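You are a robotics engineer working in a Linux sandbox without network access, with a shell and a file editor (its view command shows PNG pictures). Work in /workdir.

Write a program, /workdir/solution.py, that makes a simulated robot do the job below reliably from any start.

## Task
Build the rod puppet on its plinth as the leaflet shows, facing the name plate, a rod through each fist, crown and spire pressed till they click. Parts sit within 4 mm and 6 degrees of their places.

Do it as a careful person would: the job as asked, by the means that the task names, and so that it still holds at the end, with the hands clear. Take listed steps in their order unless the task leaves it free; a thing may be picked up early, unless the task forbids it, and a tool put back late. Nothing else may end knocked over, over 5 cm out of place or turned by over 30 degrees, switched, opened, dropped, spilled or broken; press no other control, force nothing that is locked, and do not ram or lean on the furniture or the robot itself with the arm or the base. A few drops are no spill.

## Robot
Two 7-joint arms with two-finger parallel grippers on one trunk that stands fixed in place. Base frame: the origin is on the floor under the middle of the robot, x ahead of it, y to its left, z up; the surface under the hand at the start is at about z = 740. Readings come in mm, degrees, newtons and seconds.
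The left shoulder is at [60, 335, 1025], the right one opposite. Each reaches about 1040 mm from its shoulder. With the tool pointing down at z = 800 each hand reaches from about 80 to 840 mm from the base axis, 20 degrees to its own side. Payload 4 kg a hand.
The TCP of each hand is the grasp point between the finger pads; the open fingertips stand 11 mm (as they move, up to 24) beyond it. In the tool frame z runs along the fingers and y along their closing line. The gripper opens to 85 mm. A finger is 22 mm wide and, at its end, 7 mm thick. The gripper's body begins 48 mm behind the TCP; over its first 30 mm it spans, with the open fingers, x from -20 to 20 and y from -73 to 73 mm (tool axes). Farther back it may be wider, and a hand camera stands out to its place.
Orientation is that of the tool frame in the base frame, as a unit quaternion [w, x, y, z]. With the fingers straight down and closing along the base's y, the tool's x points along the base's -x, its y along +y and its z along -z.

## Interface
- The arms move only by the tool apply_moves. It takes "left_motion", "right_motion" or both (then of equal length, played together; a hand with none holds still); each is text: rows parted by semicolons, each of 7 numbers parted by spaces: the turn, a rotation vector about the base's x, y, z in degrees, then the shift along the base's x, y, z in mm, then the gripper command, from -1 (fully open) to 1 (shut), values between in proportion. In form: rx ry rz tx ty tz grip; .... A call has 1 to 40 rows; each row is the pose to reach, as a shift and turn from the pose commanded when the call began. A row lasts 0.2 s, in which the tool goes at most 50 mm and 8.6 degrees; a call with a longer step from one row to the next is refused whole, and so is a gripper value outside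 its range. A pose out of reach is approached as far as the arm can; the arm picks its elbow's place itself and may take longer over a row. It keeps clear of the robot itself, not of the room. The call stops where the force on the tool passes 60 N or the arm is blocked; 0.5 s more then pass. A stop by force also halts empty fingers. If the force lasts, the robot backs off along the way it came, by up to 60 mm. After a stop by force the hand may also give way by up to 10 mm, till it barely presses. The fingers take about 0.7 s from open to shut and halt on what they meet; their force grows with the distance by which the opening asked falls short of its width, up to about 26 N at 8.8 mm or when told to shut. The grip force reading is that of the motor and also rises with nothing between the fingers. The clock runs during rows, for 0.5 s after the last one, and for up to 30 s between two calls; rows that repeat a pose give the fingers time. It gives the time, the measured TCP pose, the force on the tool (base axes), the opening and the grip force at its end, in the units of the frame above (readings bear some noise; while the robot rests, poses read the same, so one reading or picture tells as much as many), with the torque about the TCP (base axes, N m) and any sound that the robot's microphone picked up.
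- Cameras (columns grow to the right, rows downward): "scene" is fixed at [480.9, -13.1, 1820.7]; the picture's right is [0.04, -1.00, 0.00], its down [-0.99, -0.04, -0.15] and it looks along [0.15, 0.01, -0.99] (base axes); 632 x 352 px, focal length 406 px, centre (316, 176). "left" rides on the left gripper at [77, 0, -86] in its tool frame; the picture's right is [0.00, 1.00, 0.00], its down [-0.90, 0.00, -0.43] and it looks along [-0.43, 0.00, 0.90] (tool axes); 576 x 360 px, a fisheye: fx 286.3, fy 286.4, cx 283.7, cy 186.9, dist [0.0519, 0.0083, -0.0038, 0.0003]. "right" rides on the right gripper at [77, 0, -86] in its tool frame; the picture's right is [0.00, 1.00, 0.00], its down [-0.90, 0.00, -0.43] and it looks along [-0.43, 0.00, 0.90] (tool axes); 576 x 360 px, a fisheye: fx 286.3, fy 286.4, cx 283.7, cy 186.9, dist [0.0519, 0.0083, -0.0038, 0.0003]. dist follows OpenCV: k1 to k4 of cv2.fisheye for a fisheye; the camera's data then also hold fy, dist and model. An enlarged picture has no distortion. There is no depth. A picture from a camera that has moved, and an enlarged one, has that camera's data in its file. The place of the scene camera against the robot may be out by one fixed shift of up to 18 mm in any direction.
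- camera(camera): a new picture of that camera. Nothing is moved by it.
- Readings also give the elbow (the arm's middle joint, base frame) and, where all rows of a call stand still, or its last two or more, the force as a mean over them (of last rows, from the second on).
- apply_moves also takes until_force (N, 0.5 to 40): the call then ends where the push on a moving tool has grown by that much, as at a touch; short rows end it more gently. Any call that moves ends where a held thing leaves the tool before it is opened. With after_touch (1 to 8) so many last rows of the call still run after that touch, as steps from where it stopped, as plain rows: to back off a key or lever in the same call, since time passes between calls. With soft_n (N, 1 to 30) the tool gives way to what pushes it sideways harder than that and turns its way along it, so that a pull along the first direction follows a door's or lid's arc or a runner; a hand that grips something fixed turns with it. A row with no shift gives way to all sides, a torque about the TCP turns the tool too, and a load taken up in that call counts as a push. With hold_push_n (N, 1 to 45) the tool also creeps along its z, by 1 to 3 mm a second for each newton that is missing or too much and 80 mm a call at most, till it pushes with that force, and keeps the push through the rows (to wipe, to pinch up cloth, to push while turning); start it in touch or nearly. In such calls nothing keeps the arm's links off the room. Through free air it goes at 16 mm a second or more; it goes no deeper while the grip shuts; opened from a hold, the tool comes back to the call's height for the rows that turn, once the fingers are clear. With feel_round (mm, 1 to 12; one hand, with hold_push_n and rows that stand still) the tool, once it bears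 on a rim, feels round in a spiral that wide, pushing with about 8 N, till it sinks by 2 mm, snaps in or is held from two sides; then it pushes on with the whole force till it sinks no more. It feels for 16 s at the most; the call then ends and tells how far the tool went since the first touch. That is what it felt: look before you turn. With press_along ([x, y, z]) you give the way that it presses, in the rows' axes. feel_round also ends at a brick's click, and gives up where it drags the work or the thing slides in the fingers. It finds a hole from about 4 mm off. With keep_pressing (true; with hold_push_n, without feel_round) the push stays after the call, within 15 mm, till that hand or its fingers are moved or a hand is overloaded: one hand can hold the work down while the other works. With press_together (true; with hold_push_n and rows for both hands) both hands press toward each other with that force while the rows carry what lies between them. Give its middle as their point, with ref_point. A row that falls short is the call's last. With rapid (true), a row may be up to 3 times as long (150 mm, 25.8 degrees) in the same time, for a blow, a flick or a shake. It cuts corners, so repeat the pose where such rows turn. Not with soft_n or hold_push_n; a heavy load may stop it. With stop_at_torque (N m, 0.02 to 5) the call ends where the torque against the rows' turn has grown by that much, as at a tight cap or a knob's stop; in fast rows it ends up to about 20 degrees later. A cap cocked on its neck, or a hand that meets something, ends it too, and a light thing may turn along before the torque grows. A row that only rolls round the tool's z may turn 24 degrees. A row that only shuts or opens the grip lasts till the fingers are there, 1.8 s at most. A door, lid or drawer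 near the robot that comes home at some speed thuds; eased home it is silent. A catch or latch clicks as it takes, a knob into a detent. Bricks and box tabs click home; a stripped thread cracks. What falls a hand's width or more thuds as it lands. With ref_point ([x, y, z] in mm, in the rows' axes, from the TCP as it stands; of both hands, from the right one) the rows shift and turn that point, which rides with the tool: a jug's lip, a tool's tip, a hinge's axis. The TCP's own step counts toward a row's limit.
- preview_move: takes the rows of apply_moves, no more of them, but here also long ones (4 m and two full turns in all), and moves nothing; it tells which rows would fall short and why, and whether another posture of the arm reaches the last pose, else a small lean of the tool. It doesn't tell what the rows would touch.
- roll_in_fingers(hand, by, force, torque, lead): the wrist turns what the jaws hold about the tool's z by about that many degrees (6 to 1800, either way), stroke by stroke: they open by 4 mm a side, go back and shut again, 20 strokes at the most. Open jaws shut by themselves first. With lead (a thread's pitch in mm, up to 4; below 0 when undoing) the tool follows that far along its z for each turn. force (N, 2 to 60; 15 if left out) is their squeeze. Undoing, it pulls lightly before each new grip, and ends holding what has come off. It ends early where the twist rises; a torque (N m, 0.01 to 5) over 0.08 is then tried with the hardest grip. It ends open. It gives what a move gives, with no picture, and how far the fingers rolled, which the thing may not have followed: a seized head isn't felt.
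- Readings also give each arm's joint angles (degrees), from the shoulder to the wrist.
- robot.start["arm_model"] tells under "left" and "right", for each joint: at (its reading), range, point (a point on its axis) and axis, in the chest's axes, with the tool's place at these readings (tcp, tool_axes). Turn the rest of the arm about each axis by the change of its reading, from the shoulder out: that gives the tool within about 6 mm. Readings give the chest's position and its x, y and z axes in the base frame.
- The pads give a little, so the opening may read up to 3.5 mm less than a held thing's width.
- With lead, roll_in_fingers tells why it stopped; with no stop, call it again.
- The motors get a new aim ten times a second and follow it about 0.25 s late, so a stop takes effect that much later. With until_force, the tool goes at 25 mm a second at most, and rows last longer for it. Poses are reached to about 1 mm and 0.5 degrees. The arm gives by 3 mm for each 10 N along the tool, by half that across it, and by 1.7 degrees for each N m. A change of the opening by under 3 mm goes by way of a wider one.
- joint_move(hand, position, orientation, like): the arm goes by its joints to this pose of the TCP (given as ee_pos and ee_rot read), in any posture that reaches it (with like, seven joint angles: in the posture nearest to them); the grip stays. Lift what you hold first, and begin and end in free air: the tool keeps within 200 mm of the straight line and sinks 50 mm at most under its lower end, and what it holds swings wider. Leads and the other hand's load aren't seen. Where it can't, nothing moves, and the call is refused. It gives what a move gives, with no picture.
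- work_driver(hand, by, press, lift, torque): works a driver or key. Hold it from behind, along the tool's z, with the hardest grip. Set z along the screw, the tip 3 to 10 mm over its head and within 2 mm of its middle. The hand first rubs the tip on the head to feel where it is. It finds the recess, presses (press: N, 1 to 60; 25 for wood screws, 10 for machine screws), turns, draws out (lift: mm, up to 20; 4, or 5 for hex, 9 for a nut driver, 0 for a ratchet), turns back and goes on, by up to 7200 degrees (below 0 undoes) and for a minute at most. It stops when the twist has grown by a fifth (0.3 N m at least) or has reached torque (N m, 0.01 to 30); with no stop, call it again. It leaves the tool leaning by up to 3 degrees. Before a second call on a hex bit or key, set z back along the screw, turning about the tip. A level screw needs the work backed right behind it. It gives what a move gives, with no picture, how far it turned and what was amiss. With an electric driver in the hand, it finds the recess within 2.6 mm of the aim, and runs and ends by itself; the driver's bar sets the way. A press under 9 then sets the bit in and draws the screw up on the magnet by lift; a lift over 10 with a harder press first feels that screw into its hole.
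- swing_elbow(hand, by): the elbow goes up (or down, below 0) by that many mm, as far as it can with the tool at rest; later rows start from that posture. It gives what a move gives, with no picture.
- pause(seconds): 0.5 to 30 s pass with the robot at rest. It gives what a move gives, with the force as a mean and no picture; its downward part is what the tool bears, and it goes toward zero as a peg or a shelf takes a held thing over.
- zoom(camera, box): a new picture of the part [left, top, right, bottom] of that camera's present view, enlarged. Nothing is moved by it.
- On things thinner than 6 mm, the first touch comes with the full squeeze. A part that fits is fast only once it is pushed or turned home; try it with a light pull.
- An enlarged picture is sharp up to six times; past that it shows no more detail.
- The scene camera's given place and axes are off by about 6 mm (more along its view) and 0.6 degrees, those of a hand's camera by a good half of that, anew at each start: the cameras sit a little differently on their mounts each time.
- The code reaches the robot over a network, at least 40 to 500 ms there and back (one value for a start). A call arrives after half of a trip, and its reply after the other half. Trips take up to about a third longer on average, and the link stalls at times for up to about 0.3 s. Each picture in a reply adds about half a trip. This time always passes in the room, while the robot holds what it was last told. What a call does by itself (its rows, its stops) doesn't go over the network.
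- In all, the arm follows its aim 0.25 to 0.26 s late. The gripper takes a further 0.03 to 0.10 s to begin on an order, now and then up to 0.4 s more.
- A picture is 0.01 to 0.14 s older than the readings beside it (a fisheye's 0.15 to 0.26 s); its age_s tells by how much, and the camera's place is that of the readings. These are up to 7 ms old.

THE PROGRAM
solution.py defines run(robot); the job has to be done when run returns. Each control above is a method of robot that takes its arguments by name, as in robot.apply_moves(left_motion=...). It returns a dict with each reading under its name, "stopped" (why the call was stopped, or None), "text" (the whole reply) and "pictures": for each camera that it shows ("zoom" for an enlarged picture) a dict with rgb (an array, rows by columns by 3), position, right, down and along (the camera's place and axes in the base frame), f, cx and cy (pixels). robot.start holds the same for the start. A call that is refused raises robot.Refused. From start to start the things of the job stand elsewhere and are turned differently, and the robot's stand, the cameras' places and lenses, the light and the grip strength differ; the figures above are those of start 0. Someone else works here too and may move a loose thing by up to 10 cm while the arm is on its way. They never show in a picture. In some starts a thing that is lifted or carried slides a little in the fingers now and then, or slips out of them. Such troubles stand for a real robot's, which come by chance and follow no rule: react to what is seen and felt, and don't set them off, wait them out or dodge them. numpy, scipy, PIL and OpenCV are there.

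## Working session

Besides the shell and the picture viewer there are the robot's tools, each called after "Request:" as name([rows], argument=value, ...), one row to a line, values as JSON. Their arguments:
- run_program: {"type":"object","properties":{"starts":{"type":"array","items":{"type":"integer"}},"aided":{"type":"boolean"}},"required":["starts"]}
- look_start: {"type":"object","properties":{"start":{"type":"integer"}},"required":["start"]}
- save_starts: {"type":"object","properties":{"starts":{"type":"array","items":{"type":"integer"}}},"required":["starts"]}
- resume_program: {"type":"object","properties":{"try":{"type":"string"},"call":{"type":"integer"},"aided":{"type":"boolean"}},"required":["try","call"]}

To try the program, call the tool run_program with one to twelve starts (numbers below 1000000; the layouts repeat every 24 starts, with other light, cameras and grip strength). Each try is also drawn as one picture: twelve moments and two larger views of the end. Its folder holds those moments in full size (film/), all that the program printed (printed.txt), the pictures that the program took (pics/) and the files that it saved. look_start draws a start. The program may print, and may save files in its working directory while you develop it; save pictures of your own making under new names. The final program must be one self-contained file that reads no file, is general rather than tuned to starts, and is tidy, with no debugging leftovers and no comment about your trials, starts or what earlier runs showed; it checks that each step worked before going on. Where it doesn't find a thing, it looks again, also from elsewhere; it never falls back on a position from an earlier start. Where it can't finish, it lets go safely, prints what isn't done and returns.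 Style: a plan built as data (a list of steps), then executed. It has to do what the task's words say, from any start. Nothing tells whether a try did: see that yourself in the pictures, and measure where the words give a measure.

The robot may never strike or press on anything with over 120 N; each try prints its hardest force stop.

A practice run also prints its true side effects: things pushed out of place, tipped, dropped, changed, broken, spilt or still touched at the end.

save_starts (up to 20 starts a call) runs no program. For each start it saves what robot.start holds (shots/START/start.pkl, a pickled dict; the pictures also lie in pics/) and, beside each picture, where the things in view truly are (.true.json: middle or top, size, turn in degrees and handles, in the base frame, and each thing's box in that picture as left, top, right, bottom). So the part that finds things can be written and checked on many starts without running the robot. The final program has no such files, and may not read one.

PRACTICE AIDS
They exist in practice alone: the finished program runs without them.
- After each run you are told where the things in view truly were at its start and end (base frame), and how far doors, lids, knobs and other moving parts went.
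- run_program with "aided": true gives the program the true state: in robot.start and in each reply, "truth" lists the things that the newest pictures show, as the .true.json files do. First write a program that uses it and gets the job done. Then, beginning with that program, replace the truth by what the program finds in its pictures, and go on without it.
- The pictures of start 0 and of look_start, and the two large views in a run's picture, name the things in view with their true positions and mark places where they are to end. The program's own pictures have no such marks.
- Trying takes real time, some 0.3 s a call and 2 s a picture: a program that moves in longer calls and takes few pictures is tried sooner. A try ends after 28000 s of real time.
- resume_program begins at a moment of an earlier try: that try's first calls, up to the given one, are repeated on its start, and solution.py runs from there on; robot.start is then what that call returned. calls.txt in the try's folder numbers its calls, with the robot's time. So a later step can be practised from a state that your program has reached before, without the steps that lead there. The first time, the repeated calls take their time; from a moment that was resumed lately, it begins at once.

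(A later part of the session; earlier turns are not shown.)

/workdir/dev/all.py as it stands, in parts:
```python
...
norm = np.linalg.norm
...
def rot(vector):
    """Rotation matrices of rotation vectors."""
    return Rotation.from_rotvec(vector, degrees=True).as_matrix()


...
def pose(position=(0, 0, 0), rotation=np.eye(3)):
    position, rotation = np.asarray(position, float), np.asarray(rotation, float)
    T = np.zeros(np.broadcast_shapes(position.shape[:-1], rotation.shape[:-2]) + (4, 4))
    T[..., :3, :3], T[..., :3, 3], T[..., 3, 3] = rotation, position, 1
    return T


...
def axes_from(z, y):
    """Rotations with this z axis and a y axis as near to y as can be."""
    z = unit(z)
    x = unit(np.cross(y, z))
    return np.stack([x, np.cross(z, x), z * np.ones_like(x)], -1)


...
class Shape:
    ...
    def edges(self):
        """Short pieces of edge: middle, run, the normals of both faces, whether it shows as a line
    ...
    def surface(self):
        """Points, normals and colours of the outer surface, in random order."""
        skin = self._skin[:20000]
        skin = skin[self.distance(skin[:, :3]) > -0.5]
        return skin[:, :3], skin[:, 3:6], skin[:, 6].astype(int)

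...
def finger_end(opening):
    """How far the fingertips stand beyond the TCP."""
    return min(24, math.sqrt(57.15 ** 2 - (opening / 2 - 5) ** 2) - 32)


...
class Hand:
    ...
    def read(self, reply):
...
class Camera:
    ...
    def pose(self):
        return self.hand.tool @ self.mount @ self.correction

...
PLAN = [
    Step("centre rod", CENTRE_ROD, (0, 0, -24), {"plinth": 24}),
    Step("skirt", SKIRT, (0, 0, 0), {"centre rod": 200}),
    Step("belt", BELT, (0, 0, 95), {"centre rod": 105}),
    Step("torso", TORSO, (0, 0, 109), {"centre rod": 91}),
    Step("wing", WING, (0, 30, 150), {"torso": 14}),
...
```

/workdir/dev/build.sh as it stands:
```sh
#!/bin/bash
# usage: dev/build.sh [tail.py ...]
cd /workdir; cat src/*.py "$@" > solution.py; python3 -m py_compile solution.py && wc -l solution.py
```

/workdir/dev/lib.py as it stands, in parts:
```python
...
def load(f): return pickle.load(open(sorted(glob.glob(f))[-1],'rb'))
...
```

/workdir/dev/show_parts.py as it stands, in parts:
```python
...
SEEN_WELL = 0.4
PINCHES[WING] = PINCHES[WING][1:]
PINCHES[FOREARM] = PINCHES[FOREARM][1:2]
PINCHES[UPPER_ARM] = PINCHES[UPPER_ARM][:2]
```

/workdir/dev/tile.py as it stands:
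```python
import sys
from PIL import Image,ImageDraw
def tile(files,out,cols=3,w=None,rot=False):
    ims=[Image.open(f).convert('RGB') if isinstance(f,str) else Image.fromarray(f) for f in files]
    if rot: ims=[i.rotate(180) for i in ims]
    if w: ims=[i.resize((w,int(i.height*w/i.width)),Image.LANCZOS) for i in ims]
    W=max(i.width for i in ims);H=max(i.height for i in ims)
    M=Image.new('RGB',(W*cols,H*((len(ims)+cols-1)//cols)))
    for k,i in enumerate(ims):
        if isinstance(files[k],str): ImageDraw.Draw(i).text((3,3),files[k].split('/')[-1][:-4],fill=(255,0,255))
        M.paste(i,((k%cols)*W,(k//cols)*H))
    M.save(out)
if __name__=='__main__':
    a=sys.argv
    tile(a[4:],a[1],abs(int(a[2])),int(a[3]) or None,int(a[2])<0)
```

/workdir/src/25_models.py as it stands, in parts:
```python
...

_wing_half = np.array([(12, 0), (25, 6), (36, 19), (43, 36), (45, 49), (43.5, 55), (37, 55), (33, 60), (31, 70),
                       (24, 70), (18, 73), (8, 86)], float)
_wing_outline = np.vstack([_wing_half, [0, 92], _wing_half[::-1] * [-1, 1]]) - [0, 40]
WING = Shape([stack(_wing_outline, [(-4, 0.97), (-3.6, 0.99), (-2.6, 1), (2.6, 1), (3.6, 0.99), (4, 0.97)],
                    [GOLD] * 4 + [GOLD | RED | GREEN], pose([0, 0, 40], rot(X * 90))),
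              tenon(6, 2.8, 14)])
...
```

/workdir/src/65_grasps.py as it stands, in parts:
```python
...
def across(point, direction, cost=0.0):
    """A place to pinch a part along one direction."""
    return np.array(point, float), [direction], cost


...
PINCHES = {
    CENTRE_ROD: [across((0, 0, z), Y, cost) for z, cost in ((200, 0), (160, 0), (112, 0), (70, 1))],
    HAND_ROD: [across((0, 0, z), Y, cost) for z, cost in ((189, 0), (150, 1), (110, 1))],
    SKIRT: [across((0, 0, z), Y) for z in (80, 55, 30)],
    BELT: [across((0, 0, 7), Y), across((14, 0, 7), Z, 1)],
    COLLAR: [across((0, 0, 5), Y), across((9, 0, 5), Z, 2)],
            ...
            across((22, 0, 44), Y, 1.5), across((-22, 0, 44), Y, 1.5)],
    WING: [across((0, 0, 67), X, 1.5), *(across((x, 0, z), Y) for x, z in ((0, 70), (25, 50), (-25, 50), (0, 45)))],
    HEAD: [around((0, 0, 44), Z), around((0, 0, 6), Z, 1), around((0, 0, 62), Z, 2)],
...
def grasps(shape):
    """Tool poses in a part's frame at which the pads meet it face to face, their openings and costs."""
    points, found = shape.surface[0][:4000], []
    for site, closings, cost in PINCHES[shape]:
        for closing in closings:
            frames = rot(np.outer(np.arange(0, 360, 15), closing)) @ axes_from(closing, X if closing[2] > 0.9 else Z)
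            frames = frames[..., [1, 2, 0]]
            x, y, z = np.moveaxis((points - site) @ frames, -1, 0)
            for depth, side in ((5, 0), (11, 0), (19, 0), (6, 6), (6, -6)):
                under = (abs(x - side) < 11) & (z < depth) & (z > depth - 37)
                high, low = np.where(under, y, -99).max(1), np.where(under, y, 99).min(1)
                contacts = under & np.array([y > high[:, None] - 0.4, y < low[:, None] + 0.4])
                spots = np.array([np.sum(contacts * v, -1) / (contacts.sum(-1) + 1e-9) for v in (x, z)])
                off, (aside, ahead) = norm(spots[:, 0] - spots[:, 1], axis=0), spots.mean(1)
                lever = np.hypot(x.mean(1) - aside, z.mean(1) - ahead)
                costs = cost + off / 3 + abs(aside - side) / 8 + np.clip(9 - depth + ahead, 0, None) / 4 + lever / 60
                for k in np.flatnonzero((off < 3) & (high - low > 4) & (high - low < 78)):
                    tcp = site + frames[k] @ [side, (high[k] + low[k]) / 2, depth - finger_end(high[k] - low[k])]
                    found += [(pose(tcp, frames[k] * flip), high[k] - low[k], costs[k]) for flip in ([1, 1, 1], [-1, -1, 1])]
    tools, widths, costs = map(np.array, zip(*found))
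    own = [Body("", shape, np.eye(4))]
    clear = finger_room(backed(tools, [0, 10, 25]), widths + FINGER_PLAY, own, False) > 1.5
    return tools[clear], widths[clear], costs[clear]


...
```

```bash
cd /workdir; cat dev/t14.py dev/t15.py dev/refine.py dev/t5.py dev/fake.py dev/t12.py dev/log.sh; ls runs/014_start9 runs/014_start9/looks runs/014_start19/looks; grep -n "look\|TROUBLE" runs/014_start9/log.txt | cut -c1-160
```

```text
from lib import *
def upright(v,b,size=300):
    """picture turned so that the part's z is up, cropped to it"""
    c=v.project(b.centre[None])[0];u=v.project(b.centre[None]+b.pose[:3,2]*5)[0]-c;a=math.degrees(math.atan2(u[0],-u[1]))
    r=norm(v.project(place(b.pose,b.shape.cloud))-c,axis=1).max()*1.12;M=cv2.getRotationMatrix2D(tuple(c.tolist()),a,size/2/r);M[:,2]+=size/2-c
    return cv2.warpAffine((255*(v.rgb/255.)**.8).astype('u1'),M,(size,size),flags=cv2.INTER_AREA)
def shown(s,names,run=None,own=False):
    run=run or rundir(s);cams,_=scene_cams(run);out={}
    for d in pickle.load(open(run+'/shown.pkl','rb')):
        if d['name'] in names and (own or not d['own']):
            cams[d['camera']].correction=d['correction'];v=unpack(d,cams);out.setdefault(d['name'],[]).append((v,Body(d['name'],SHAPES[d['name']],d['tool']@d['hold'])))
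    return out
if __name__=='__main__':
    ims=[]
    for n,L in shown(int(sys.argv[1]),sys.argv[2:]).items():
        ims+=[upright(v,b,280) for v,b in L]+[np.zeros((280,280,3),'u1')]*(7-len(L))
    tile(ims,'dev/t.png',7)
from t14 import *
run=rundir(19);cams,SV=scene_cams(run);V,B,d=get_look(run,4,cams);w=B['wing'];w.pose=d['after']['wing']
for v in SV: v.pose=v.given@v.camera.correction
c=sorted(showing(SV,w,8),key=lambda v:unit(v.eye-w.centre)@w.pose[:3,1])
tile([rectify(v,w.pose,o=(0,-4,0),k=6,body=w) for v in (V[1],c[0],c[1])],'dev/t.png',3)
from lib import *
import lib,re
from scipy.spatial import cKDTree
PAT=re.compile(r'(-?\d+\.?\d*)~([a-zA-Z]\w*)?')
def refine(text,groups,iters=5,prior=1.5,widths=(1.2,.8,.5,.4,.3),sp=([1,1,1],[1,1,2]),free_views=False,verbose=True):
    """text: Shape expression with 12.3~ or 12.3~name; groups: list of (body, views, others)"""
    keys=[];vals=[];idx=[]
    for k,m in enumerate(PAT.finditer(text)):
        key=m.group(2) or k
        if key not in keys: keys.append(key);vals.append(float(m.group(1)))
        idx.append(keys.index(key))
    v0=np.array(vals);v=v0.copy()
    def src(v,nd=8):
        it=iter(idx);return PAT.sub(lambda m:('%.*f'%(nd,v[next(it)])).rstrip('0').rstrip('.'),text)
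    def make(v):
        S=eval(src(v),vars(lib));S.cell*=.99871;return S
    for it in range(iters):
        w=widths[min(it,len(widths)-1)]
        S=make(v+1e-3*np.sin(np.arange(len(v))+1));mid=S.edges[0];tree=cKDTree(mid);D=[]
        for k in range(len(v)):
            m=make(v+1e-3*np.sin(np.arange(len(v))+1)+1e-5*(np.arange(len(v))==k)).edges[0]
            if len(m)!=len(mid): m=m[cKDTree(m).query(mid)[1]]
            d=(m-mid)/1e-5;d[norm(d,axis=1)>50]=0;D.append(d)
        D=np.array(D);n=len(v);H=np.eye(n)/prior**2;g=(v0-v)/prior**2;keep=[];res=[]
        for b,views,others in groups:
            b.shape=S
            m=6+(6*len(views) if free_views else 2*len(views));A=np.zeros((n+m,n+m));r=np.zeros(n+m)
            sg=np.r_[sp[0],sp[1],np.tile([2,2,3,.3,.3,.3] if free_views else [.03,.03],len(views))];A[n:,n:]=np.diag(sg**-2.)
            for k,view in enumerate(views):
                p=Probe(b,view,[b,*[o for o in others if o is not b]],3*w)
                if len(p.points)<5: continue
                tol=max(w,1.5*p.blur);o,t=p.peaks(tol);J=np.zeros((len(o),n+m))
                near=tree.query(place(inv(b.pose),p.points))[1]
                J[:,:n]=np.einsum('kpi,pi->pk',D[:,near],p.normals@b.pose[:3,:3]);J[:,n:n+6]=p.levers(b.centre)
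                L=p.levers(view.pose[:3,3]);R=view.pose[:3,:3]
                if free_views: J[:,n+6+6*k:n+12+6*k]=-L
                else: J[:,n+6+2*k:n+8+2*k]=-(L[:,3:]@R)[:,:2]
                wt=t/(1+(o/tol)**2)**2*p.piece/6/p.blur**2
                A+=J.T@(J*wt[:,None]);r+=J.T@(o*wt);res+=list(o[t>.5])
            K=np.linalg.inv(A[n:,n:]);H+=A[:n,:n]-A[:n,n:]@K@A[n:,:n];g+=r[:n]-A[:n,n:]@K@r[n:];keep.append((K,A[n:,:n],r[n:]))
        dv=np.linalg.solve(H,g);v+=dv
        for (b,views,_),(K,B,r) in zip(groups,keep):
            x=K@(r-B@dv);b.pose=nudged(b.pose,x[:6],b.centre)
            for k,view in enumerate(views):
                if free_views: view.pose=nudged(view.pose,x[6+6*k:12+6*k],view.pose[:3,3])
        if verbose: print('  iter',it,'median |res|',np.median(np.abs(res)).round(3),len(res),flush=True)
    S=eval(src(v,1),vars(lib))
    for b,_,_ in groups: b.shape=S
    sd=np.sqrt(np.diag(np.linalg.inv(H)))
    print(src(v,1));print('  unsure:',[(keys[k],round(v[k],1),round(sd[k],1)) for k in range(n) if sd[k]>.4],'size',S.high-S.low)
    return S,src(v,1)
def sees(v,b,frac=.8): 
    P=b.shape.cloud[::10];P=place(b.pose,P);return np.mean(v.holds(v.project(P))&((P-v.pose[:3,3])@v.pose[:3,2]>0))>frac
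from refine import *
G={'b':[],'l':[],'p':[]}
for s in (9,10,14,19,0):
    V,cams,B=survey2(s);T=true_list(V);V=[v for v in V if v.camera.name!='scene' and not v.tag.startswith('full')]
    yaw=lambda n:rot(Z*(next(x for x in T if x['name']==n)['yaw']+(0)))
    rod=next(b for b in B if b.name=='centre rod');R=yaw('centre rod');b=Body('bt',BODY_TRAY,pose(np.r_[rod.pose[:2,3],740]-R@[88,40,0],R))
    G['b'].append((b,[v for v in V if sees(v,b,.5)],[o for o in B if norm(o.centre-b.centre)<200]))
    R=yaw('hand rod');c=np.mean([o.pose[:2,3] for o in B if o.name=='hand rod'],0);b=Body('lt',LIMB_TRAY,pose(np.r_[c,740]-R@[-52.5,60,0],R))
    G['l'].append((b,[v for v in V if sees(v,b,.5)],[o for o in B if norm(o.centre-b.centre)<200]))
    b=next(o for o in B if 'plinth' in o.name);G['p'].append((b,[v for v in V if sees(v,b,.8)],[o for o in B if norm(o.centre-b.centre)<200]))
sp=([2,2,.2],[.1,.1,1])
refine('Shape([block(0, 0, 115~, 70~, 0~, 20~, WOOD), lathe([(19, 11.5~r), (65~, 11.5~r)], WOOD, 88~, 40~)], cell=2)',G['b'],sp=sp)
refine('''Shape([block(0, 0, 115~, 85~, 0~, 20~, WOOD), lathe([(19, 9.5~r), (56~h, 9.5~r)], WOOD, -85~, 60~y), lathe([(19, 9.5~r), (56~h, 9.5~r)], WOOD, -20~, 60~y),
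 block(-85~, 0~f, 7~w, 7~w, 19, 36~g, WOOD), block(-25~, 0~f, 7~w, 7~w, 19, 36~g, WOOD), block(38~x, 45~, 7~u, 7~u, 19, 71~k, WOOD), block(38~x, -35~, 7~u, 7~u, 19, 71~k, WOOD)], cell=1.5)''',G['l'],sp=sp)
refine('''Shape([stack(SQUARE, [(-30~, 98~x, 66~y), (-0.8~, 98~x, 66~y), (0, 97.2~, 65.2~)], BROWN, pose([0~, -14~, 0]))],
               [hole(CIRCLE, 0, 0, 0, 5.5~), hole(CIRCLE, 72~, -50~d, 0, 3.7~r), hole(CIRCLE, -72~, -50~d, 0, 3.7~r)], cell=2)''',G['p'],sp=sp)
print([ (g[0].pose[2,3].round(2)) for k in G for g in G[k]])
ims=[whiskers(G[k][0][1][i],[G[k][0][0]],G[k][0][2],3,size=450,gain=4) for k,i in(('b',-1),('l',-1),('p',1))];tile(ims,'dev/t.png',3)
# kinematic stand-in for the robot, to try planning offline
from lib import *
class Fake:
    class Refused(Exception): pass
    def __init__(s,n):
        s.start=load(f'shots/{n}/start.pkl');s.r=dict(s.start);s.ch={k:Chain(s.start['arm_model'][k],np.array(s.start['chest position'])) for k in('left','right')};s.r['truth']=[1];s.r['time_s']=0;s.moves=0;s.grip=None
    def set(s,side,T,q):
        x,y,z,w=Rotation.from_matrix(T[:3,:3]).as_quat();s.r={**s.r,side+'_ee_pos':T[:3,3].round(1).tolist(),side+'_ee_rot':[w,x,y,z],side+'_joint angles':list(q)}
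    def joint_move(s,hand,position,orientation,like):
        w,x,y,z=orientation;s.r['time_s']+=1+abs(np.array(like)-s.r[hand+'_joint angles']).max()/18;s.moves+=1
        s.set(hand,pose(position,Rotation.from_quat([x,y,z,w]).as_matrix()),like);return s.r
    def pause(s,seconds):return s.r
    def camera(s,camera):return s.r
    def zoom(s,camera,box):return {**s.r,'pictures':{'zoom':s.start['pictures'][camera]}}
    def apply_moves(s,**k):
        side=next(a[:-7] for a in k if a.endswith('motion'));rows=k[side+'_motion'].split(';');r=np.array(rows[-1].split(),float)
        w,x,y,z=s.r[side+'_ee_rot'];T=pose(np.array(s.r[side+'_ee_pos'])+r[3:6],rot(r[:3])@Rotation.from_quat([x,y,z,w]).as_matrix())
        Q=s.ch[side].postures(T);q=Q[norm(Q-s.r[side+'_joint angles'],axis=1).argmin()];s.set(side,T,q);s.r['time_s']+=.2*len(rows)+.5
        o=42.5*(1-r[6]);s.r[side+'_width']=o if o>0 else (s.r[side+'_width'] if s.shut(side) else s.r[side+'_width']-FINGER_PLAY);s.r[side+'_shut']=o==0
        return s.r
    def shut(s,side): return s.r.get(side+'_shut')
# offline survey on recorded pictures:  t12.py [-v] STARTS
from fake import *
def truth0(s):
    seen={}
    for f in glob.glob(f'shots/{s%24}/pics/*.true.json'):
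        d=json.load(open(f))
        for x in (d['things'] if isinstance(d,dict) else d):
            if x['name'] in NAMES: seen[x['name']+str(x['centre'])]=x
    return list(seen.values())
def replay(s,verbose=False):
    B=Builder(Fake(s%24));S=B.scene;cams={h.side:h.camera for h in S.hands}
    f=sorted(glob.glob(f'runs/*_start{s}/visits.pkl'))
    if f: visits=pickle.load(open(f[-1],'rb'))['visits']
    else: visits=[[d for d in load(f'runs/*_start{s}/survey.pkl')['views'] if d['camera']!='scene']]
    it=iter(visits);S.all=[]
    def visit(*a):
        V=[unpack(d,cams) for d in next(it,[])];S.all+=V;return V
    S._visit=visit;bid=S._bid
    def spy(e,b,h,l):
        t=time.time();q,T=bid(e,b,h,l)
        if verbose and (h is None or h): print(f'    {b.name:16}','hint' if h else 'lying' if l else 'stand',f'{q:.2f}',T if T is None else T[:3,3].round(),f'{time.time()-t:.1f}s',flush=True)
        if q>FOUND: b.q=q
        elif T is not None: S.worst=max(getattr(S,'worst',0),q)
        return q,T
    S._bid=spy;S.survey();return B
if __name__=='__main__':
  for s in [int(a) for a in sys.argv[1:] if a!='-v']:
    t=time.time();B=replay(s,'-v' in sys.argv);T=truth0(s);out=[]
    for b in B.scene.things:
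        if b.pose is None: out.append(f'{b.name}:MISSING');continue
        c=[x for x in T if globals()[NAMES[x['name']]] is b.shape]
        d=min(norm(x['centre']-b.centre) for x in c) if c else 0
        if d>3.5 or b.q<.6: out.append(f'{b.name}:q{b.q:.2f},d{d:.0f}')
    print(s,f'{time.time()-t:.0f}s worst false {getattr(B.scene,"worst",0):.2f}',*out,flush=True)
    pickle.dump({b.name:b.pose for b in B.scene.things},open(f'dev/found_{s}.pkl','wb'))
#!/bin/bash
# usage: dev/log.sh START [tail lines] [width]
d=$(ls -d /workdir/runs/*_start$1 | tail -1); grep -v -e ' zoom' -e ' pause' -e ' camera' $d/log.txt | sed -E 's/(joint_move [a-z]+) \[[^]]*\] \[[^]]*\]/\1/; s/\.0([],])/\1/g; s/([0-9]\.[0-9])[0-9]{2}/\1/g; s/the force on the tool changed by as much as was asked[^}]*/TOUCH/; s/apply_moves/mv/; s/joint_move/jm/' | tail -${2:-20} | cut -c1-${3:-200}
runs/014_start19/looks:
001.pkl
002.pkl
003.pkl
004.pkl
005.pkl
006.pkl
007.pkl

runs/014_start9:
calls.txt
film
film.png
log.txt
looks
pics
printed.txt
scene.pkl
shown.pkl
solution.py
visits.pkl

runs/014_start9/looks:
001.pkl
002.pkl
003.pkl
004.pkl
94:   # look 1: belt m=0.65 L=606 d=[-0.6 -5.   1.6] r=[ 0.3 -1.8 -0.2];
151:   # look 2: collar m=0.80 L=359 d=[ 3.6 -3.   0.6] r=[0.7 0.7 0.3];
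202:   # look 3: head m=0.54 L=450 d=[ 0.9 -5.3  1.1] r=[0.5 0.3 1.3];
203:   # TROUBLE the head isn't where it was
212:   # look 4: crown m=0.70 L=566 d=[ 1.5 -4.3  2.3] r=[ 0.2  0.6 -0.2];
217:   # TROUBLE the right hand finds no clear way
```

```bash
cd /workdir; python3 dev/t15.py
```

```text
(no output)
```

View /workdir/dev/t.png

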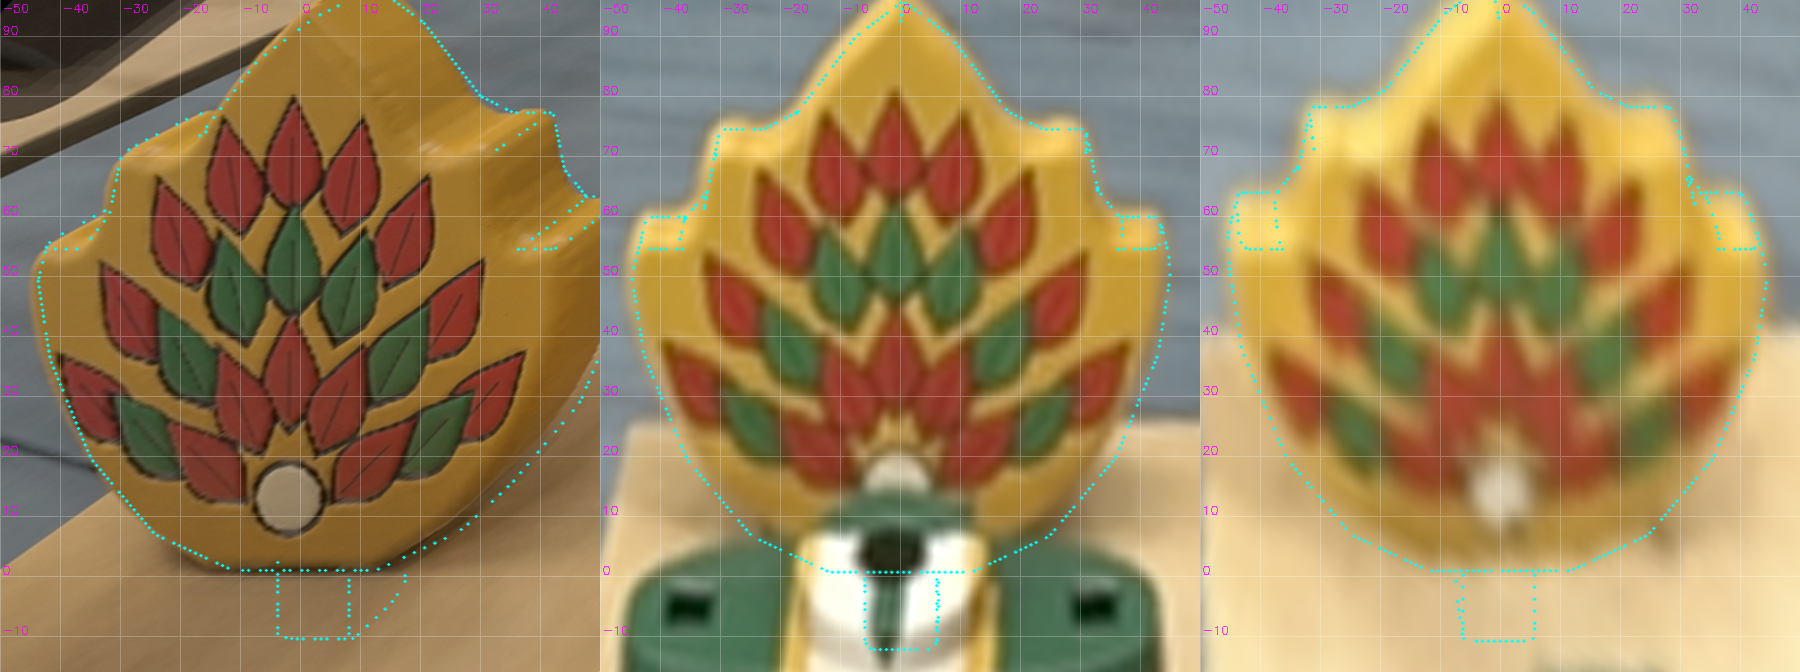

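```bash
cd /workdir; grep -v -e ' zoom' -e ' pause' runs/014_start19/log.txt | sed -n '/# wing/,/# left upper/p' | cut -c1-260 | head -20; cat shots/0/pics/*scene*.true.json | python3 -c "
import json,sys
d=json.load(sys.stdin); d=d['things'] if isinstance(d,dict) else d
for x in d: print({k:v for k,v in x.items() if k!='box'})" | cut -c1-220
```

```text
   # wing
220 519s joint_move right [787.0, 148.0, 957.0] [0.27, -0.25, 0.87, 0.33] [22.0, 64.0, 0.0, 37.0, -46.0, 50.0, -148.0] -> [786.5, 147.7, 956.9] [-0.5, -1.2, 0.0] 85.2 1 
221 522s joint_move left [804.0, 313.0, 890.0] [0.0, 0.96, -0.01, 0.26] [-5.0, 48.0, -13.0, 71.0, 19.0, 32.0, -13.0] -> [804.0, 313.8, 889.5] [0.5, -0.8, 0.8] 85.2 1 
   # look 4: wing m=0.67 L=460 d=[-0.6 -0.1 -0.9] r=[ 0.2 -0.3  0.4];
225 526s apply_moves 6r  0.166 -0.303 0.437 11.705 -0.654 -22.565 -0.828 -> [815.5, 312.1, 867.8] [0.2, -0.5, 0.4] 78.6 
226 529s apply_moves 11r  0.000 0.000 0.000 20.472 0.018 -34.364 -0.828 6 -> [836.2, 312.2, 832.6] [0.1, 0.3, 0.4] 78.6 
227 531s apply_moves 2r  0.000 0.000 0.000 0.000 0.000 0.000 1.000 -> [836.3, 312.8, 833.1] [0.5, -0.6, 0.3] 0.4 
228 533s apply_moves 2r  0.000 0.000 0.000 0.000 0.000 0.000 -0.828 -> [836.1, 312.9, 833.0] [0.4, -0.1, 0.1] 78.1 
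229 534s apply_moves 3r  0.000 0.000 0.000 -20.472 -0.018 34.364 -0.828 -> [815.3, 312.9, 867.2] [0.3, -0.1, 0.5] 78.1 
   # TROUBLE the fingers didn't close on the wing
   # left upper arm
{'name': 'puppet plinth', 'centre': [740.0, -94.0, 755.0], 'size': [196.0, 132.0, 30.0], 'yaw': -99.0, 'tilt': 0, 'foot_top_z': [740.0, 770.0]}
{'name': 'centre rod', 'centre': [861.0, 64.0, 872.0], 'size': [10.0, 10.0, 224.0], 'yaw': -102.0, 'tilt': 0, 'foot_top_z': [760.0, 984.0]}
{'name': 'carved skirt', 'centre': [606.0, 44.0, 787.0], 'size': [68.0, 68.0, 95.0], 'yaw': 106.0, 'tilt': 0, 'foot_top_z': [740.0, 835.0]}
{'name': 'carved belt', 'centre': [757.0, 372.0, 747.0], 'size': [42.0, 42.0, 14.0], 'yaw': 163.0, 'tilt': 0, 'foot_top_z': [740.0, 754.0]}
{'name': 'painted torso', 'centre': [825.0, 220.0, 790.0], 'size': [76.0, 52.0, 60.0], 'yaw': -102.0, 'tilt': 0, 'foot_top_z': [760.0, 820.0]}
{'name': 'gilt back wing', 'centre': [894.0, 210.0, 799.0], 'size': [90.0, 8.0, 106.0], 'yaw': -102.0, 'tilt': 0, 'foot_top_z': [746.0, 852.0]}
{'name': 'gilt collar', 'centre': [539.0, -61.0, 746.0], 'size': [34.0, 34.0, 11.0], 'yaw': -123.0, 'tilt': 0, 'foot_top_z': [740.0, 751.0]}
{'name': 'white-faced head', 'centre': [788.0, 121.0, 793.0], 'size': [39.0, 50.0, 66.0], 'yaw': -102.0, 'tilt': 0, 'foot_top_z': [760.0, 826.0]}
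{'name': 'upper arm', 'centre': [680.0, -445.0, 795.0], 'size': [60.0, 17.0, 57.0], 'yaw': -79.0, 'tilt': 3, 'foot_top_z': [765.0, 825.0]}
{'name': 'forearm', 'centre': [578.0, -318.0, 776.0], 'size': [18.0, 74.0, 27.0], 'yaw': -79.0, 'tilt': 3, 'foot_top_z': [761.0, 792.0]}
{'name': 'hand rod', 'centre': [668.0, -300.0, 860.0], 'size': [13.0, 13.0, 201.0], 'yaw': -79.0, 'tilt': 0, 'foot_top_z': [760.0, 961.0]}
{'name': 'upper arm', 'centre': [614.0, -481.0, 768.0], 'size': [60.0, 17.0, 57.0], 'yaw': 160.0, 'tilt': 90, 'foot_top_z': [759.0, 777.0]}
{'name': 'forearm', 'centre': [590.0, -377.0, 776.0], 'size': [18.0, 74.0, 27.0], 'yaw': -78.0, 'tilt': 3, 'foot_top_z': [761.0, 792.0]}
{'name': 'hand rod', 'centre': [680.0, -364.0, 860.0], 'size': [13.0, 13.0, 201.0], 'yaw': -79.0, 'tilt': 0, 'foot_top_z': [760.0, 961.0]}
{'name': 'gilt crown', 'centre': [521.0, -162.0, 760.0], 'size': [42.0, 42.0, 39.0], 'yaw': 137.0, 'tilt': 0, 'foot_top_z': [740.0, 779.0]}
{'name': 'crown spire', 'centre': [597.0, -156.0, 756.0], 'size': [18.0, 18.0, 32.0], 'yaw': 161.0, 'tilt': 0, 'foot_top_z': [740.0, 772.0]}
```

```bash
cd /workdir; python3 - <<'E'
import re
p='src/65_grasps.py';s=open(p).read()
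a=s.index('    points, found = shape.surface[0][:4000], []');b=s.index('    tools, widths, costs = map(np.array')
s=s[:a]+'''    skin, found = np.vstack([shape.surface[0][:3000], shape.edges[0]]), []
    for site, closings, cost in PINCHES[shape]:
        points = skin[norm(skin - site, axis=1) < 50] - site
        for closing in closings:
            frames = rot(np.outer(np.arange(0, 360, 15), closing)) @ axes_from(closing, X if closing[2] > 0.9 else Z)
            frames = frames[..., [1, 2, 0]]
            x, y, z = np.moveaxis(points @ frames, -1, 0)
            weight = (shape.surface[0].mean(0) - site) @ frames
            for depth, side in ((5, 0), (11, 0), (19, 0), (6, 6), (6, -6)):
                under, near = ((abs(x - side) < 11 + k) & (abs(z - depth + 18.5) < 18.5 + k) for k in (0, 2))
                high, low = np.where(under, y, -99).max(1), np.where(under, y, 99).min(1)
                slope = np.maximum(np.where(near, y, -99).max(1) - high, low - np.where(near, y, 99).min(1)) / 2
                contacts = under & np.array([y > high[:, None] - 0.4, y < low[:, None] + 0.4])
                spots = np.array([np.sum(contacts * v, -1) / (contacts.sum(-1) + 1e-9) for v in (x, z)])
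                off, (aside, ahead) = norm(spots[:, 0] - spots[:, 1], axis=0), spots.mean(1)
                costs = (cost + off / 3 + 3 * slope + abs(aside - side) / 8 + np.clip(9 - depth + ahead, 0, None) / 4
                         + np.hypot(weight[:, 0] - aside, weight[:, 2] - ahead) / 60)
                for k in np.flatnonzero((off < 3) & (slope < 0.45) & (high - low > 4) & (high - low < 78)):
                    tcp = site + frames[k] @ [side, (high[k] + low[k]) / 2, depth - finger_end(high[k] - low[k])]
                    found += [(pose(tcp, frames[k] * flip), high[k] - low[k], costs[k]) for flip in ([1, 1, 1], [-1, -1, 1])]
'''+s[b:]
s=s.replace("WING: [across((0, 0, 67), X, 1.5), *(","WING: [*(across((0, 0, z), X, 1) for z in (72, 75, 78)),\n           *(")
open(p,'w').write(s)
p='src/25_models.py';s=open(p).read()
s=s.replace("(43.5, 55), (37, 55), (33, 60), (31, 70),\n                       (24, 70)","(43.5, 55), (37, 56), (32.5, 61), (31.5, 67),\n                       (30, 70.5), (24, 70.5)")
open(p,'w').write(s)
p='dev/show_parts.py';s=open(p).read()
s=s.replace("PINCHES[WING] = PINCHES[WING][1:]\n","")
open(p,'w').write(s)
E
cat > dev/t16.py <<'E'
from lib import *
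for n,S in {s.name:s.shape for s in PLAN}.items():
    if n.startswith('right'): continue
    t=time.time();T,w,c=grasps(S);print(n,len(T),np.unique(w.round()),c.min().round(2),f'{time.time()-t:.1f}s')
T,w,c=grasps(WING)
for i in np.flatnonzero(w>30)[::2]:
    if T[i,1,2]>0: print(T[i,:3,3],T[i,:3,2],w[i].round(1),c[i].round(2))
E
python3 dev/t16.py
```

```text
centre rod 682 [10.] 0.05 0.7s
skirt 562 [47. 48. 49. 50. 51. 52. 53. 54. 55. 56. 57. 58. 59. 61. 62. 63. 64. 65. 66. 67. 68.] 0.7 1.1s
belt 480 [14. 42.] 0.26 0.2s
torso 946 [19. 26. 28. 29. 34. 35. 36. 51. 52. 55. 72. 73. 74. 75. 76.] 0.81 0.9s
wing 1066 [ 8. 60. 61. 62. 63. 64.] 0.19 0.6s
collar 480 [11. 34.] 0.1 0.1s
left upper arm 1496 [12. 14. 15. 16. 17. 26.] 0.34 2.3s
left forearm 1434 [10. 12. 13. 15. 16. 17. 18. 19. 27.] 0.25 1.3s
left hand rod 510 [ 6. 12. 13.] 1.07 0.3s
head 2290 [20. 29. 30. 31. 32. 33. 34. 35. 36. 37. 38. 39. 46. 47.] 0.24 1.5s
crown 570 [34. 36. 37. 38. 39. 41. 42.] 0.2 0.3s
spire 438 [15. 17. 18.] 0.2 0.1s
[ 0.   -3.52 85.13] [ 0.    0.26 -0.97] 63.1 4.57
[ 0.   -6.72 83.64] [ 0.    0.5  -0.87] 63.7 4.45
[ -0.07 -12.7   78.  ] [0. 1. 0.] 62.8 4.24
[  0.   -13.72  74.54] [0.   0.97 0.26] 63.1 3.38
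[  0.   -13.78  70.97] [0.   0.87 0.5 ] 63.7 3.16
[ 0.    2.55 85.65] [ 0.    0.26 -0.97] 63.4 5.05
[-0.04 -1.09 85.89] [ 0.    0.5  -0.87] 63.2 5.5
[-0.17 -4.6  85.09] [ 0.    0.71 -0.71] 63.5 5.81
[ 0.   -7.78 83.42] [ 0.    0.87 -0.5 ] 63.7 4.95
[  0.   -10.62  81.06] [ 0.    0.97 -0.26] 63.1 5.02
[ 0.   -9.04 82.54] [ 0.    0.26 -0.97] 63.4 4.65
[  0.   -11.38  79.71] [ 0.    0.5  -0.87] 64.0 4.61
[  0.01 -13.4   75.  ] [0. 1. 0.] 63.9 4.27
[  0.   -12.84  71.56] [0.   0.97 0.26] 64.3 3.3
[ 0.   -3.65 88.63] [ 0.    0.26 -0.97] 61.1 5.53
[ 0.   -6.95 87.03] [ 0.    0.5  -0.87] 62.0 5.65
[ 0.   -9.56 84.56] [ 0.    0.71 -0.71] 63.4 5.19
[  0.   -11.58  81.68] [ 0.    0.87 -0.5 ] 64.0 5.33
[  0.01 -12.95  78.47] [ 0.    0.97 -0.26] 63.9 5.05
[ 0.01 -7.4  75.  ] [0. 1. 0.] 63.9 3.23
[ 0.   -7.04 73.11] [0.   0.97 0.26] 64.3 3.28
[ 0.   -1.89 82.04] [ 0.    0.26 -0.97] 64.3 4.54
[ 0.   -7.04 76.89] [ 0.    0.97 -0.26] 64.3 3.83
[ 0.01  0.6  75.  ] [0. 1. 0.] 63.9 3.23
[ 0.    0.68 75.18] [0.   0.97 0.26] 64.3 3.28
[ 0.    0.68 74.82] [ 0.    0.97 -0.26] 64.3 3.29
[  0.  -13.3  81. ] [0. 1. 0.] 60.4 4.85
[  0.   -14.22  77.4 ] [0.   0.97 0.26] 61.1 4.2
[  0.   -14.17  73.75] [0.   0.87 0.5 ] 62.0 4.05
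[  0.   -13.1   70.39] [0.   0.71 0.71] 63.4 3.38
[ 0.    2.45 89.04] [ 0.    0.26 -0.97] 61.9 5.77
[ 0.   -8.19 86.66] [ 0.    0.87 -0.5 ] 61.9 6.01
[  0.   -11.11  84.19] [ 0.    0.97 -0.26] 61.1 5.93
[ 0.   -9.14 85.93] [ 0.    0.26 -0.97] 61.9 4.86
[  0.   -11.49  82.91] [ 0.    0.5  -0.87] 63.1 4.19
[  0.   -12.99  79.5 ] [ 0.    0.71 -0.71] 64.0 4.78
[ -0.07 -13.7   78.  ] [0. 1. 0.] 62.8 4.49
[  0.   -13.13  74.48] [0.   0.97 0.26] 63.1 3.46
[  0.   -11.58  71.32] [0.   0.87 0.5 ] 64.0 3.45
[  0.   -11.81  84.82] [ 0.    0.87 -0.5 ] 63.0 5.5
[  0.   -13.17  81.53] [ 0.    0.97 -0.26] 63.0 5.23
[-0.07 -7.7  78.  ] [0. 1. 0.] 62.8 3.53
[ 0.   -7.34 76.03] [0.   0.97 0.26] 63.1 3.46
[ 0.   -6.38 74.32] [0.   0.87 0.5 ] 64.0 3.45
[ 0.   -1.97 85.34] [ 0.    0.26 -0.97] 63.1 4.76
[ 0.   -3.68 84.38] [ 0.    0.5  -0.87] 64.0 5.31
[ 0.   -6.38 81.68] [ 0.    0.87 -0.5 ] 64.0 5.08
[-0.04 -7.32 79.96] [ 0.    0.97 -0.26] 63.2 4.03
[-0.07  0.3  78.  ] [0. 1. 0.] 62.8 3.53
[ 0.    0.39 78.1 ] [0.   0.97 0.26] 63.1 3.46
[ 0.    0.55 78.32] [0.   0.87 0.5 ] 64.0 3.45
[ 0.    0.55 77.68] [ 0.    0.87 -0.5 ] 64.0 3.37
[-0.04  0.41 77.89] [ 0.    0.97 -0.26] 63.2 3.49
[ 0.   -5.23 91.71] [ 0.    0.71 -0.71] 60.0 5.54
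[  0.   -13.21  82.72] [ 0.    0.71 -0.71] 62.8 4.86
```

```bash
cd /workdir; python3 - <<'E'
p='src/65_grasps.py';s=open(p).read()
a=s.index('                under, near = ');b=s.index('                contacts = under')
s=s[:a]+'''                pads = np.array([(abs(x - side) < 11 + k) & (abs(z - depth + 18.5) < 18.5 + k) for k in (-3.5, 0, 2)])
                reach = np.array([np.where(pads, way, -99).max(-1) for way in (y, -y)])
                under, high, low = pads[1], reach[0, 1], -reach[1, 1]
                slope = (np.diff(reach, axis=1) / [[3.5], [2]]).max((0, 1))
'''+s[b:]
open(p,'w').write(s)
E
python3 dev/t16.py | awk 'NR<=12 || /0.97 -0.26|0.87 -0.5|0. 1. 0.|0.71 -0.71|0.5  -0.87/'
```

```text
centre rod 682 [10.] 0.05 0.5s
skirt 562 [47. 48. 49. 50. 51. 52. 53. 54. 55. 56. 57. 58. 59. 61. 62. 63. 64. 65. 66. 67. 68.] 0.7 1.1s
belt 480 [14. 42.] 0.26 0.2s
torso 804 [19. 26. 28. 29. 34. 35. 36. 51. 52. 75. 76.] 0.81 0.9s
wing 962 [ 8. 63. 64.] 0.19 0.5s
collar 480 [11. 34.] 0.1 0.1s
left upper arm 1444 [12. 14. 15. 16. 17. 26.] 0.34 2.6s
left forearm 1322 [10. 12. 13. 15. 16. 18. 19. 27.] 0.25 1.4s
left hand rod 496 [ 6. 13.] 1.07 0.3s
head 1986 [20. 31. 32. 33. 34. 35. 36. 37. 38. 39.] 0.24 1.8s
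crown 526 [37. 38. 39. 41. 42.] 0.2 0.3s
spire 426 [15. 17. 18.] 0.2 0.2s
[ 0.   -6.72 83.64] [ 0.    0.5  -0.87] 63.7 5.13
[-0.04 -1.09 85.89] [ 0.    0.5  -0.87] 63.2 5.77
[  0.   -10.62  81.06] [ 0.    0.97 -0.26] 63.1 5.83
[  0.   -11.38  79.71] [ 0.    0.5  -0.87] 64.0 4.82
[  0.01 -13.4   75.  ] [0. 1. 0.] 63.9 4.59
[  0.   -11.58  81.68] [ 0.    0.87 -0.5 ] 64.0 5.49
[  0.01 -12.95  78.47] [ 0.    0.97 -0.26] 63.9 5.05
[ 0.01 -7.4  75.  ] [0. 1. 0.] 63.9 3.55
[ 0.   -7.04 76.89] [ 0.    0.97 -0.26] 64.3 3.83
[ 0.01  0.6  75.  ] [0. 1. 0.] 63.9 3.55
[ 0.    0.68 74.82] [ 0.    0.97 -0.26] 64.3 3.29
[  0.   -12.99  79.5 ] [ 0.    0.71 -0.71] 64.0 5.22
[ 0.   -3.68 84.38] [ 0.    0.5  -0.87] 64.0 5.79
[ 0.   -6.38 81.68] [ 0.    0.87 -0.5 ] 64.0 5.56
[-0.04 -7.32 79.96] [ 0.    0.97 -0.26] 63.2 4.64
[ 0.    0.55 77.68] [ 0.    0.87 -0.5 ] 64.0 3.86
[-0.04  0.41 77.89] [ 0.    0.97 -0.26] 63.2 4.1
```

```bash
cd /workdir; dev/build.sh dev/common.py dev/show_parts.py
```

```text
1819 solution.py
```

Request:
run_program(starts=[9,5], aided=true)

```text
start 9: the program ran to its end; ended at 421 s after 195 calls; force stops 0; side effects: pup crown is still touched; picture: runs/015_start9/film.png
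truly, at the start (base frame, mm): puppet plinth middle [710.0, -63.0, 755.0], turned -100.0 degrees; centre rod middle [819.0, 116.0, 872.0], turned -103.0 degrees; carved skirt middle [608.0, 113.0, 787.0], turned -87.0 degrees; carved belt middle [514.0, -41.0, 747.0], turned -121.0 degrees; painted torso middle [785.0, 273.0, 790.0], turned -103.0 degrees; gilt back wing middle [853.0, 262.0, 799.0], turned -103.0 degrees; gilt collar middle [578.0, 297.0, 746.0], turned 46.0 degrees; white-faced head middle [746.0, 175.0, 793.0], turned -103.0 degrees; upper arm middle [760.0, -448.0, 795.0], turned -111.0 degrees; forearm middle [743.0, -286.0, 776.0], turned -111.0 degrees; hand rod middle [828.0, -319.0, 860.0], turned -111.0 degrees; upper arm middle [685.0, -419.0, 795.0], turned -111.0 degrees; forearm middle [721.0, -342.0, 776.0], turned -111.0 degrees; hand rod middle [805.0, -379.0, 860.0], turned -111.0 degrees; gilt crown middle [483.0, -125.0, 760.0], turned 54.0 degrees; crown spire middle [547.0, -341.0, 756.0], turned 126.0 degrees
truly, at the end (base frame, mm): puppet plinth middle [710.0, -63.0, 755.0], turned -100.0 degrees; centre rod middle [819.0, 114.0, 872.0], turned -103.0 degrees; carved skirt middle [608.0, 113.0, 787.0], turned -87.0 degrees; carved belt middle [514.0, -41.0, 747.0], turned -121.0 degrees; painted torso middle [784.0, 270.0, 790.0], turned -103.0 degrees; gilt back wing middle [852.0, 260.0, 799.0], turned -103.0 degrees; gilt collar middle [578.0, 297.0, 746.0], turned 46.0 degrees; white-faced head middle [561.0, 243.0, 756.0], turned 129.0 degrees; upper arm middle [760.0, -448.0, 795.0], turned -111.0 degrees; forearm middle [743.0, -286.0, 776.0], turned -111.0 degrees; hand rod middle [828.0, -319.0, 860.0],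 turned -111.0 degrees; upper arm middle [685.0, -419.0, 795.0], turned -111.0 degrees; forearm middle [721.0, -342.0, 776.0], turned -111.0 degrees; hand rod middle [805.0, -379.0, 860.0], turned -111.0 degrees; gilt crown middle [562.0, -2.0, 1057.0], turned 56.0 degrees; crown spire middle [547.0, -341.0, 756.0], turned 126.0 degrees
cpu 83 sim 420.8

start 5: the program ran to its end; ended at 608 s after 270 calls; force stops 0; side effects: none; picture: runs/015_start5/film.png
truly, at the start (base frame, mm): puppet plinth middle [702.0, -53.0, 755.0], turned -99.0 degrees; centre rod middle [870.0, 156.0, 872.0], turned -70.0 degrees; carved skirt middle [524.0, 12.0, 787.0], turned 140.0 degrees; carved belt middle [663.0, 141.0, 747.0], turned 129.0 degrees; painted torso middle [755.0, 268.0, 790.0], turned -70.0 degrees; gilt back wing middle [819.0, 297.0, 799.0], turned -70.0 degrees; gilt collar middle [545.0, 281.0, 746.0], turned 39.0 degrees; white-faced head middle [778.0, 164.0, 793.0], turned -70.0 degrees; upper arm middle [691.0, -486.0, 748.0], turned -129.0 degrees; forearm middle [688.0, -251.0, 776.0], turned -117.0 degrees; hand rod middle [769.0, -293.0, 860.0], turned -118.0 degrees; upper arm middle [616.0, -377.0, 795.0], turned -117.0 degrees; forearm middle [660.0, -305.0, 776.0], turned -117.0 degrees; hand rod middle [739.0, -351.0, 860.0], turned -118.0 degrees; gilt crown middle [464.0, -177.0, 760.0], turned -110.0 degrees; crown spire middle [564.0, -215.0, 756.0], turned 147.0 degrees
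truly, at the end (base frame, mm): puppet plinth middle [702.0, -53.0, 755.0], turned -99.0 degrees; centre rod middle [870.0, 155.0, 872.0], turned -70.0 degrees; carved skirt middle [524.0, 12.0, 787.0], turned 140.0 degrees; carved belt middle [663.0, 141.0, 747.0], turned 129.0 degrees; painted torso middle [756.0, 268.0, 790.0], turned -70.0 degrees; gilt back wing middle [823.0, 213.0, 764.0], turned 61.0 degrees; gilt collar middle [545.0, 281.0, 746.0], turned 39.0 degrees; white-faced head middle [778.0, 165.0, 793.0], turned -72.0 degrees; upper arm middle [691.0, -486.0, 748.0], turned -129.0 degrees; forearm middle [685.0, -254.0, 774.0], turned -111.0 degrees; hand rod middle [768.0, -293.0, 860.0], turned -118.0 degrees; upper arm middle [601.0, -394.0, 768.0], turned -98.0 degrees; forearm middle [660.0, -304.0, 776.0], turned -118.0 degrees; hand rod middle [738.0, -351.0, 860.0], turned -118.0 degrees; gilt crown middle [464.0, -177.0, 760.0], turned -110.0 degrees; crown spire middle [564.0, -215.0, 756.0], turned 147.0 degrees
cpu 89 sim 607.9
```

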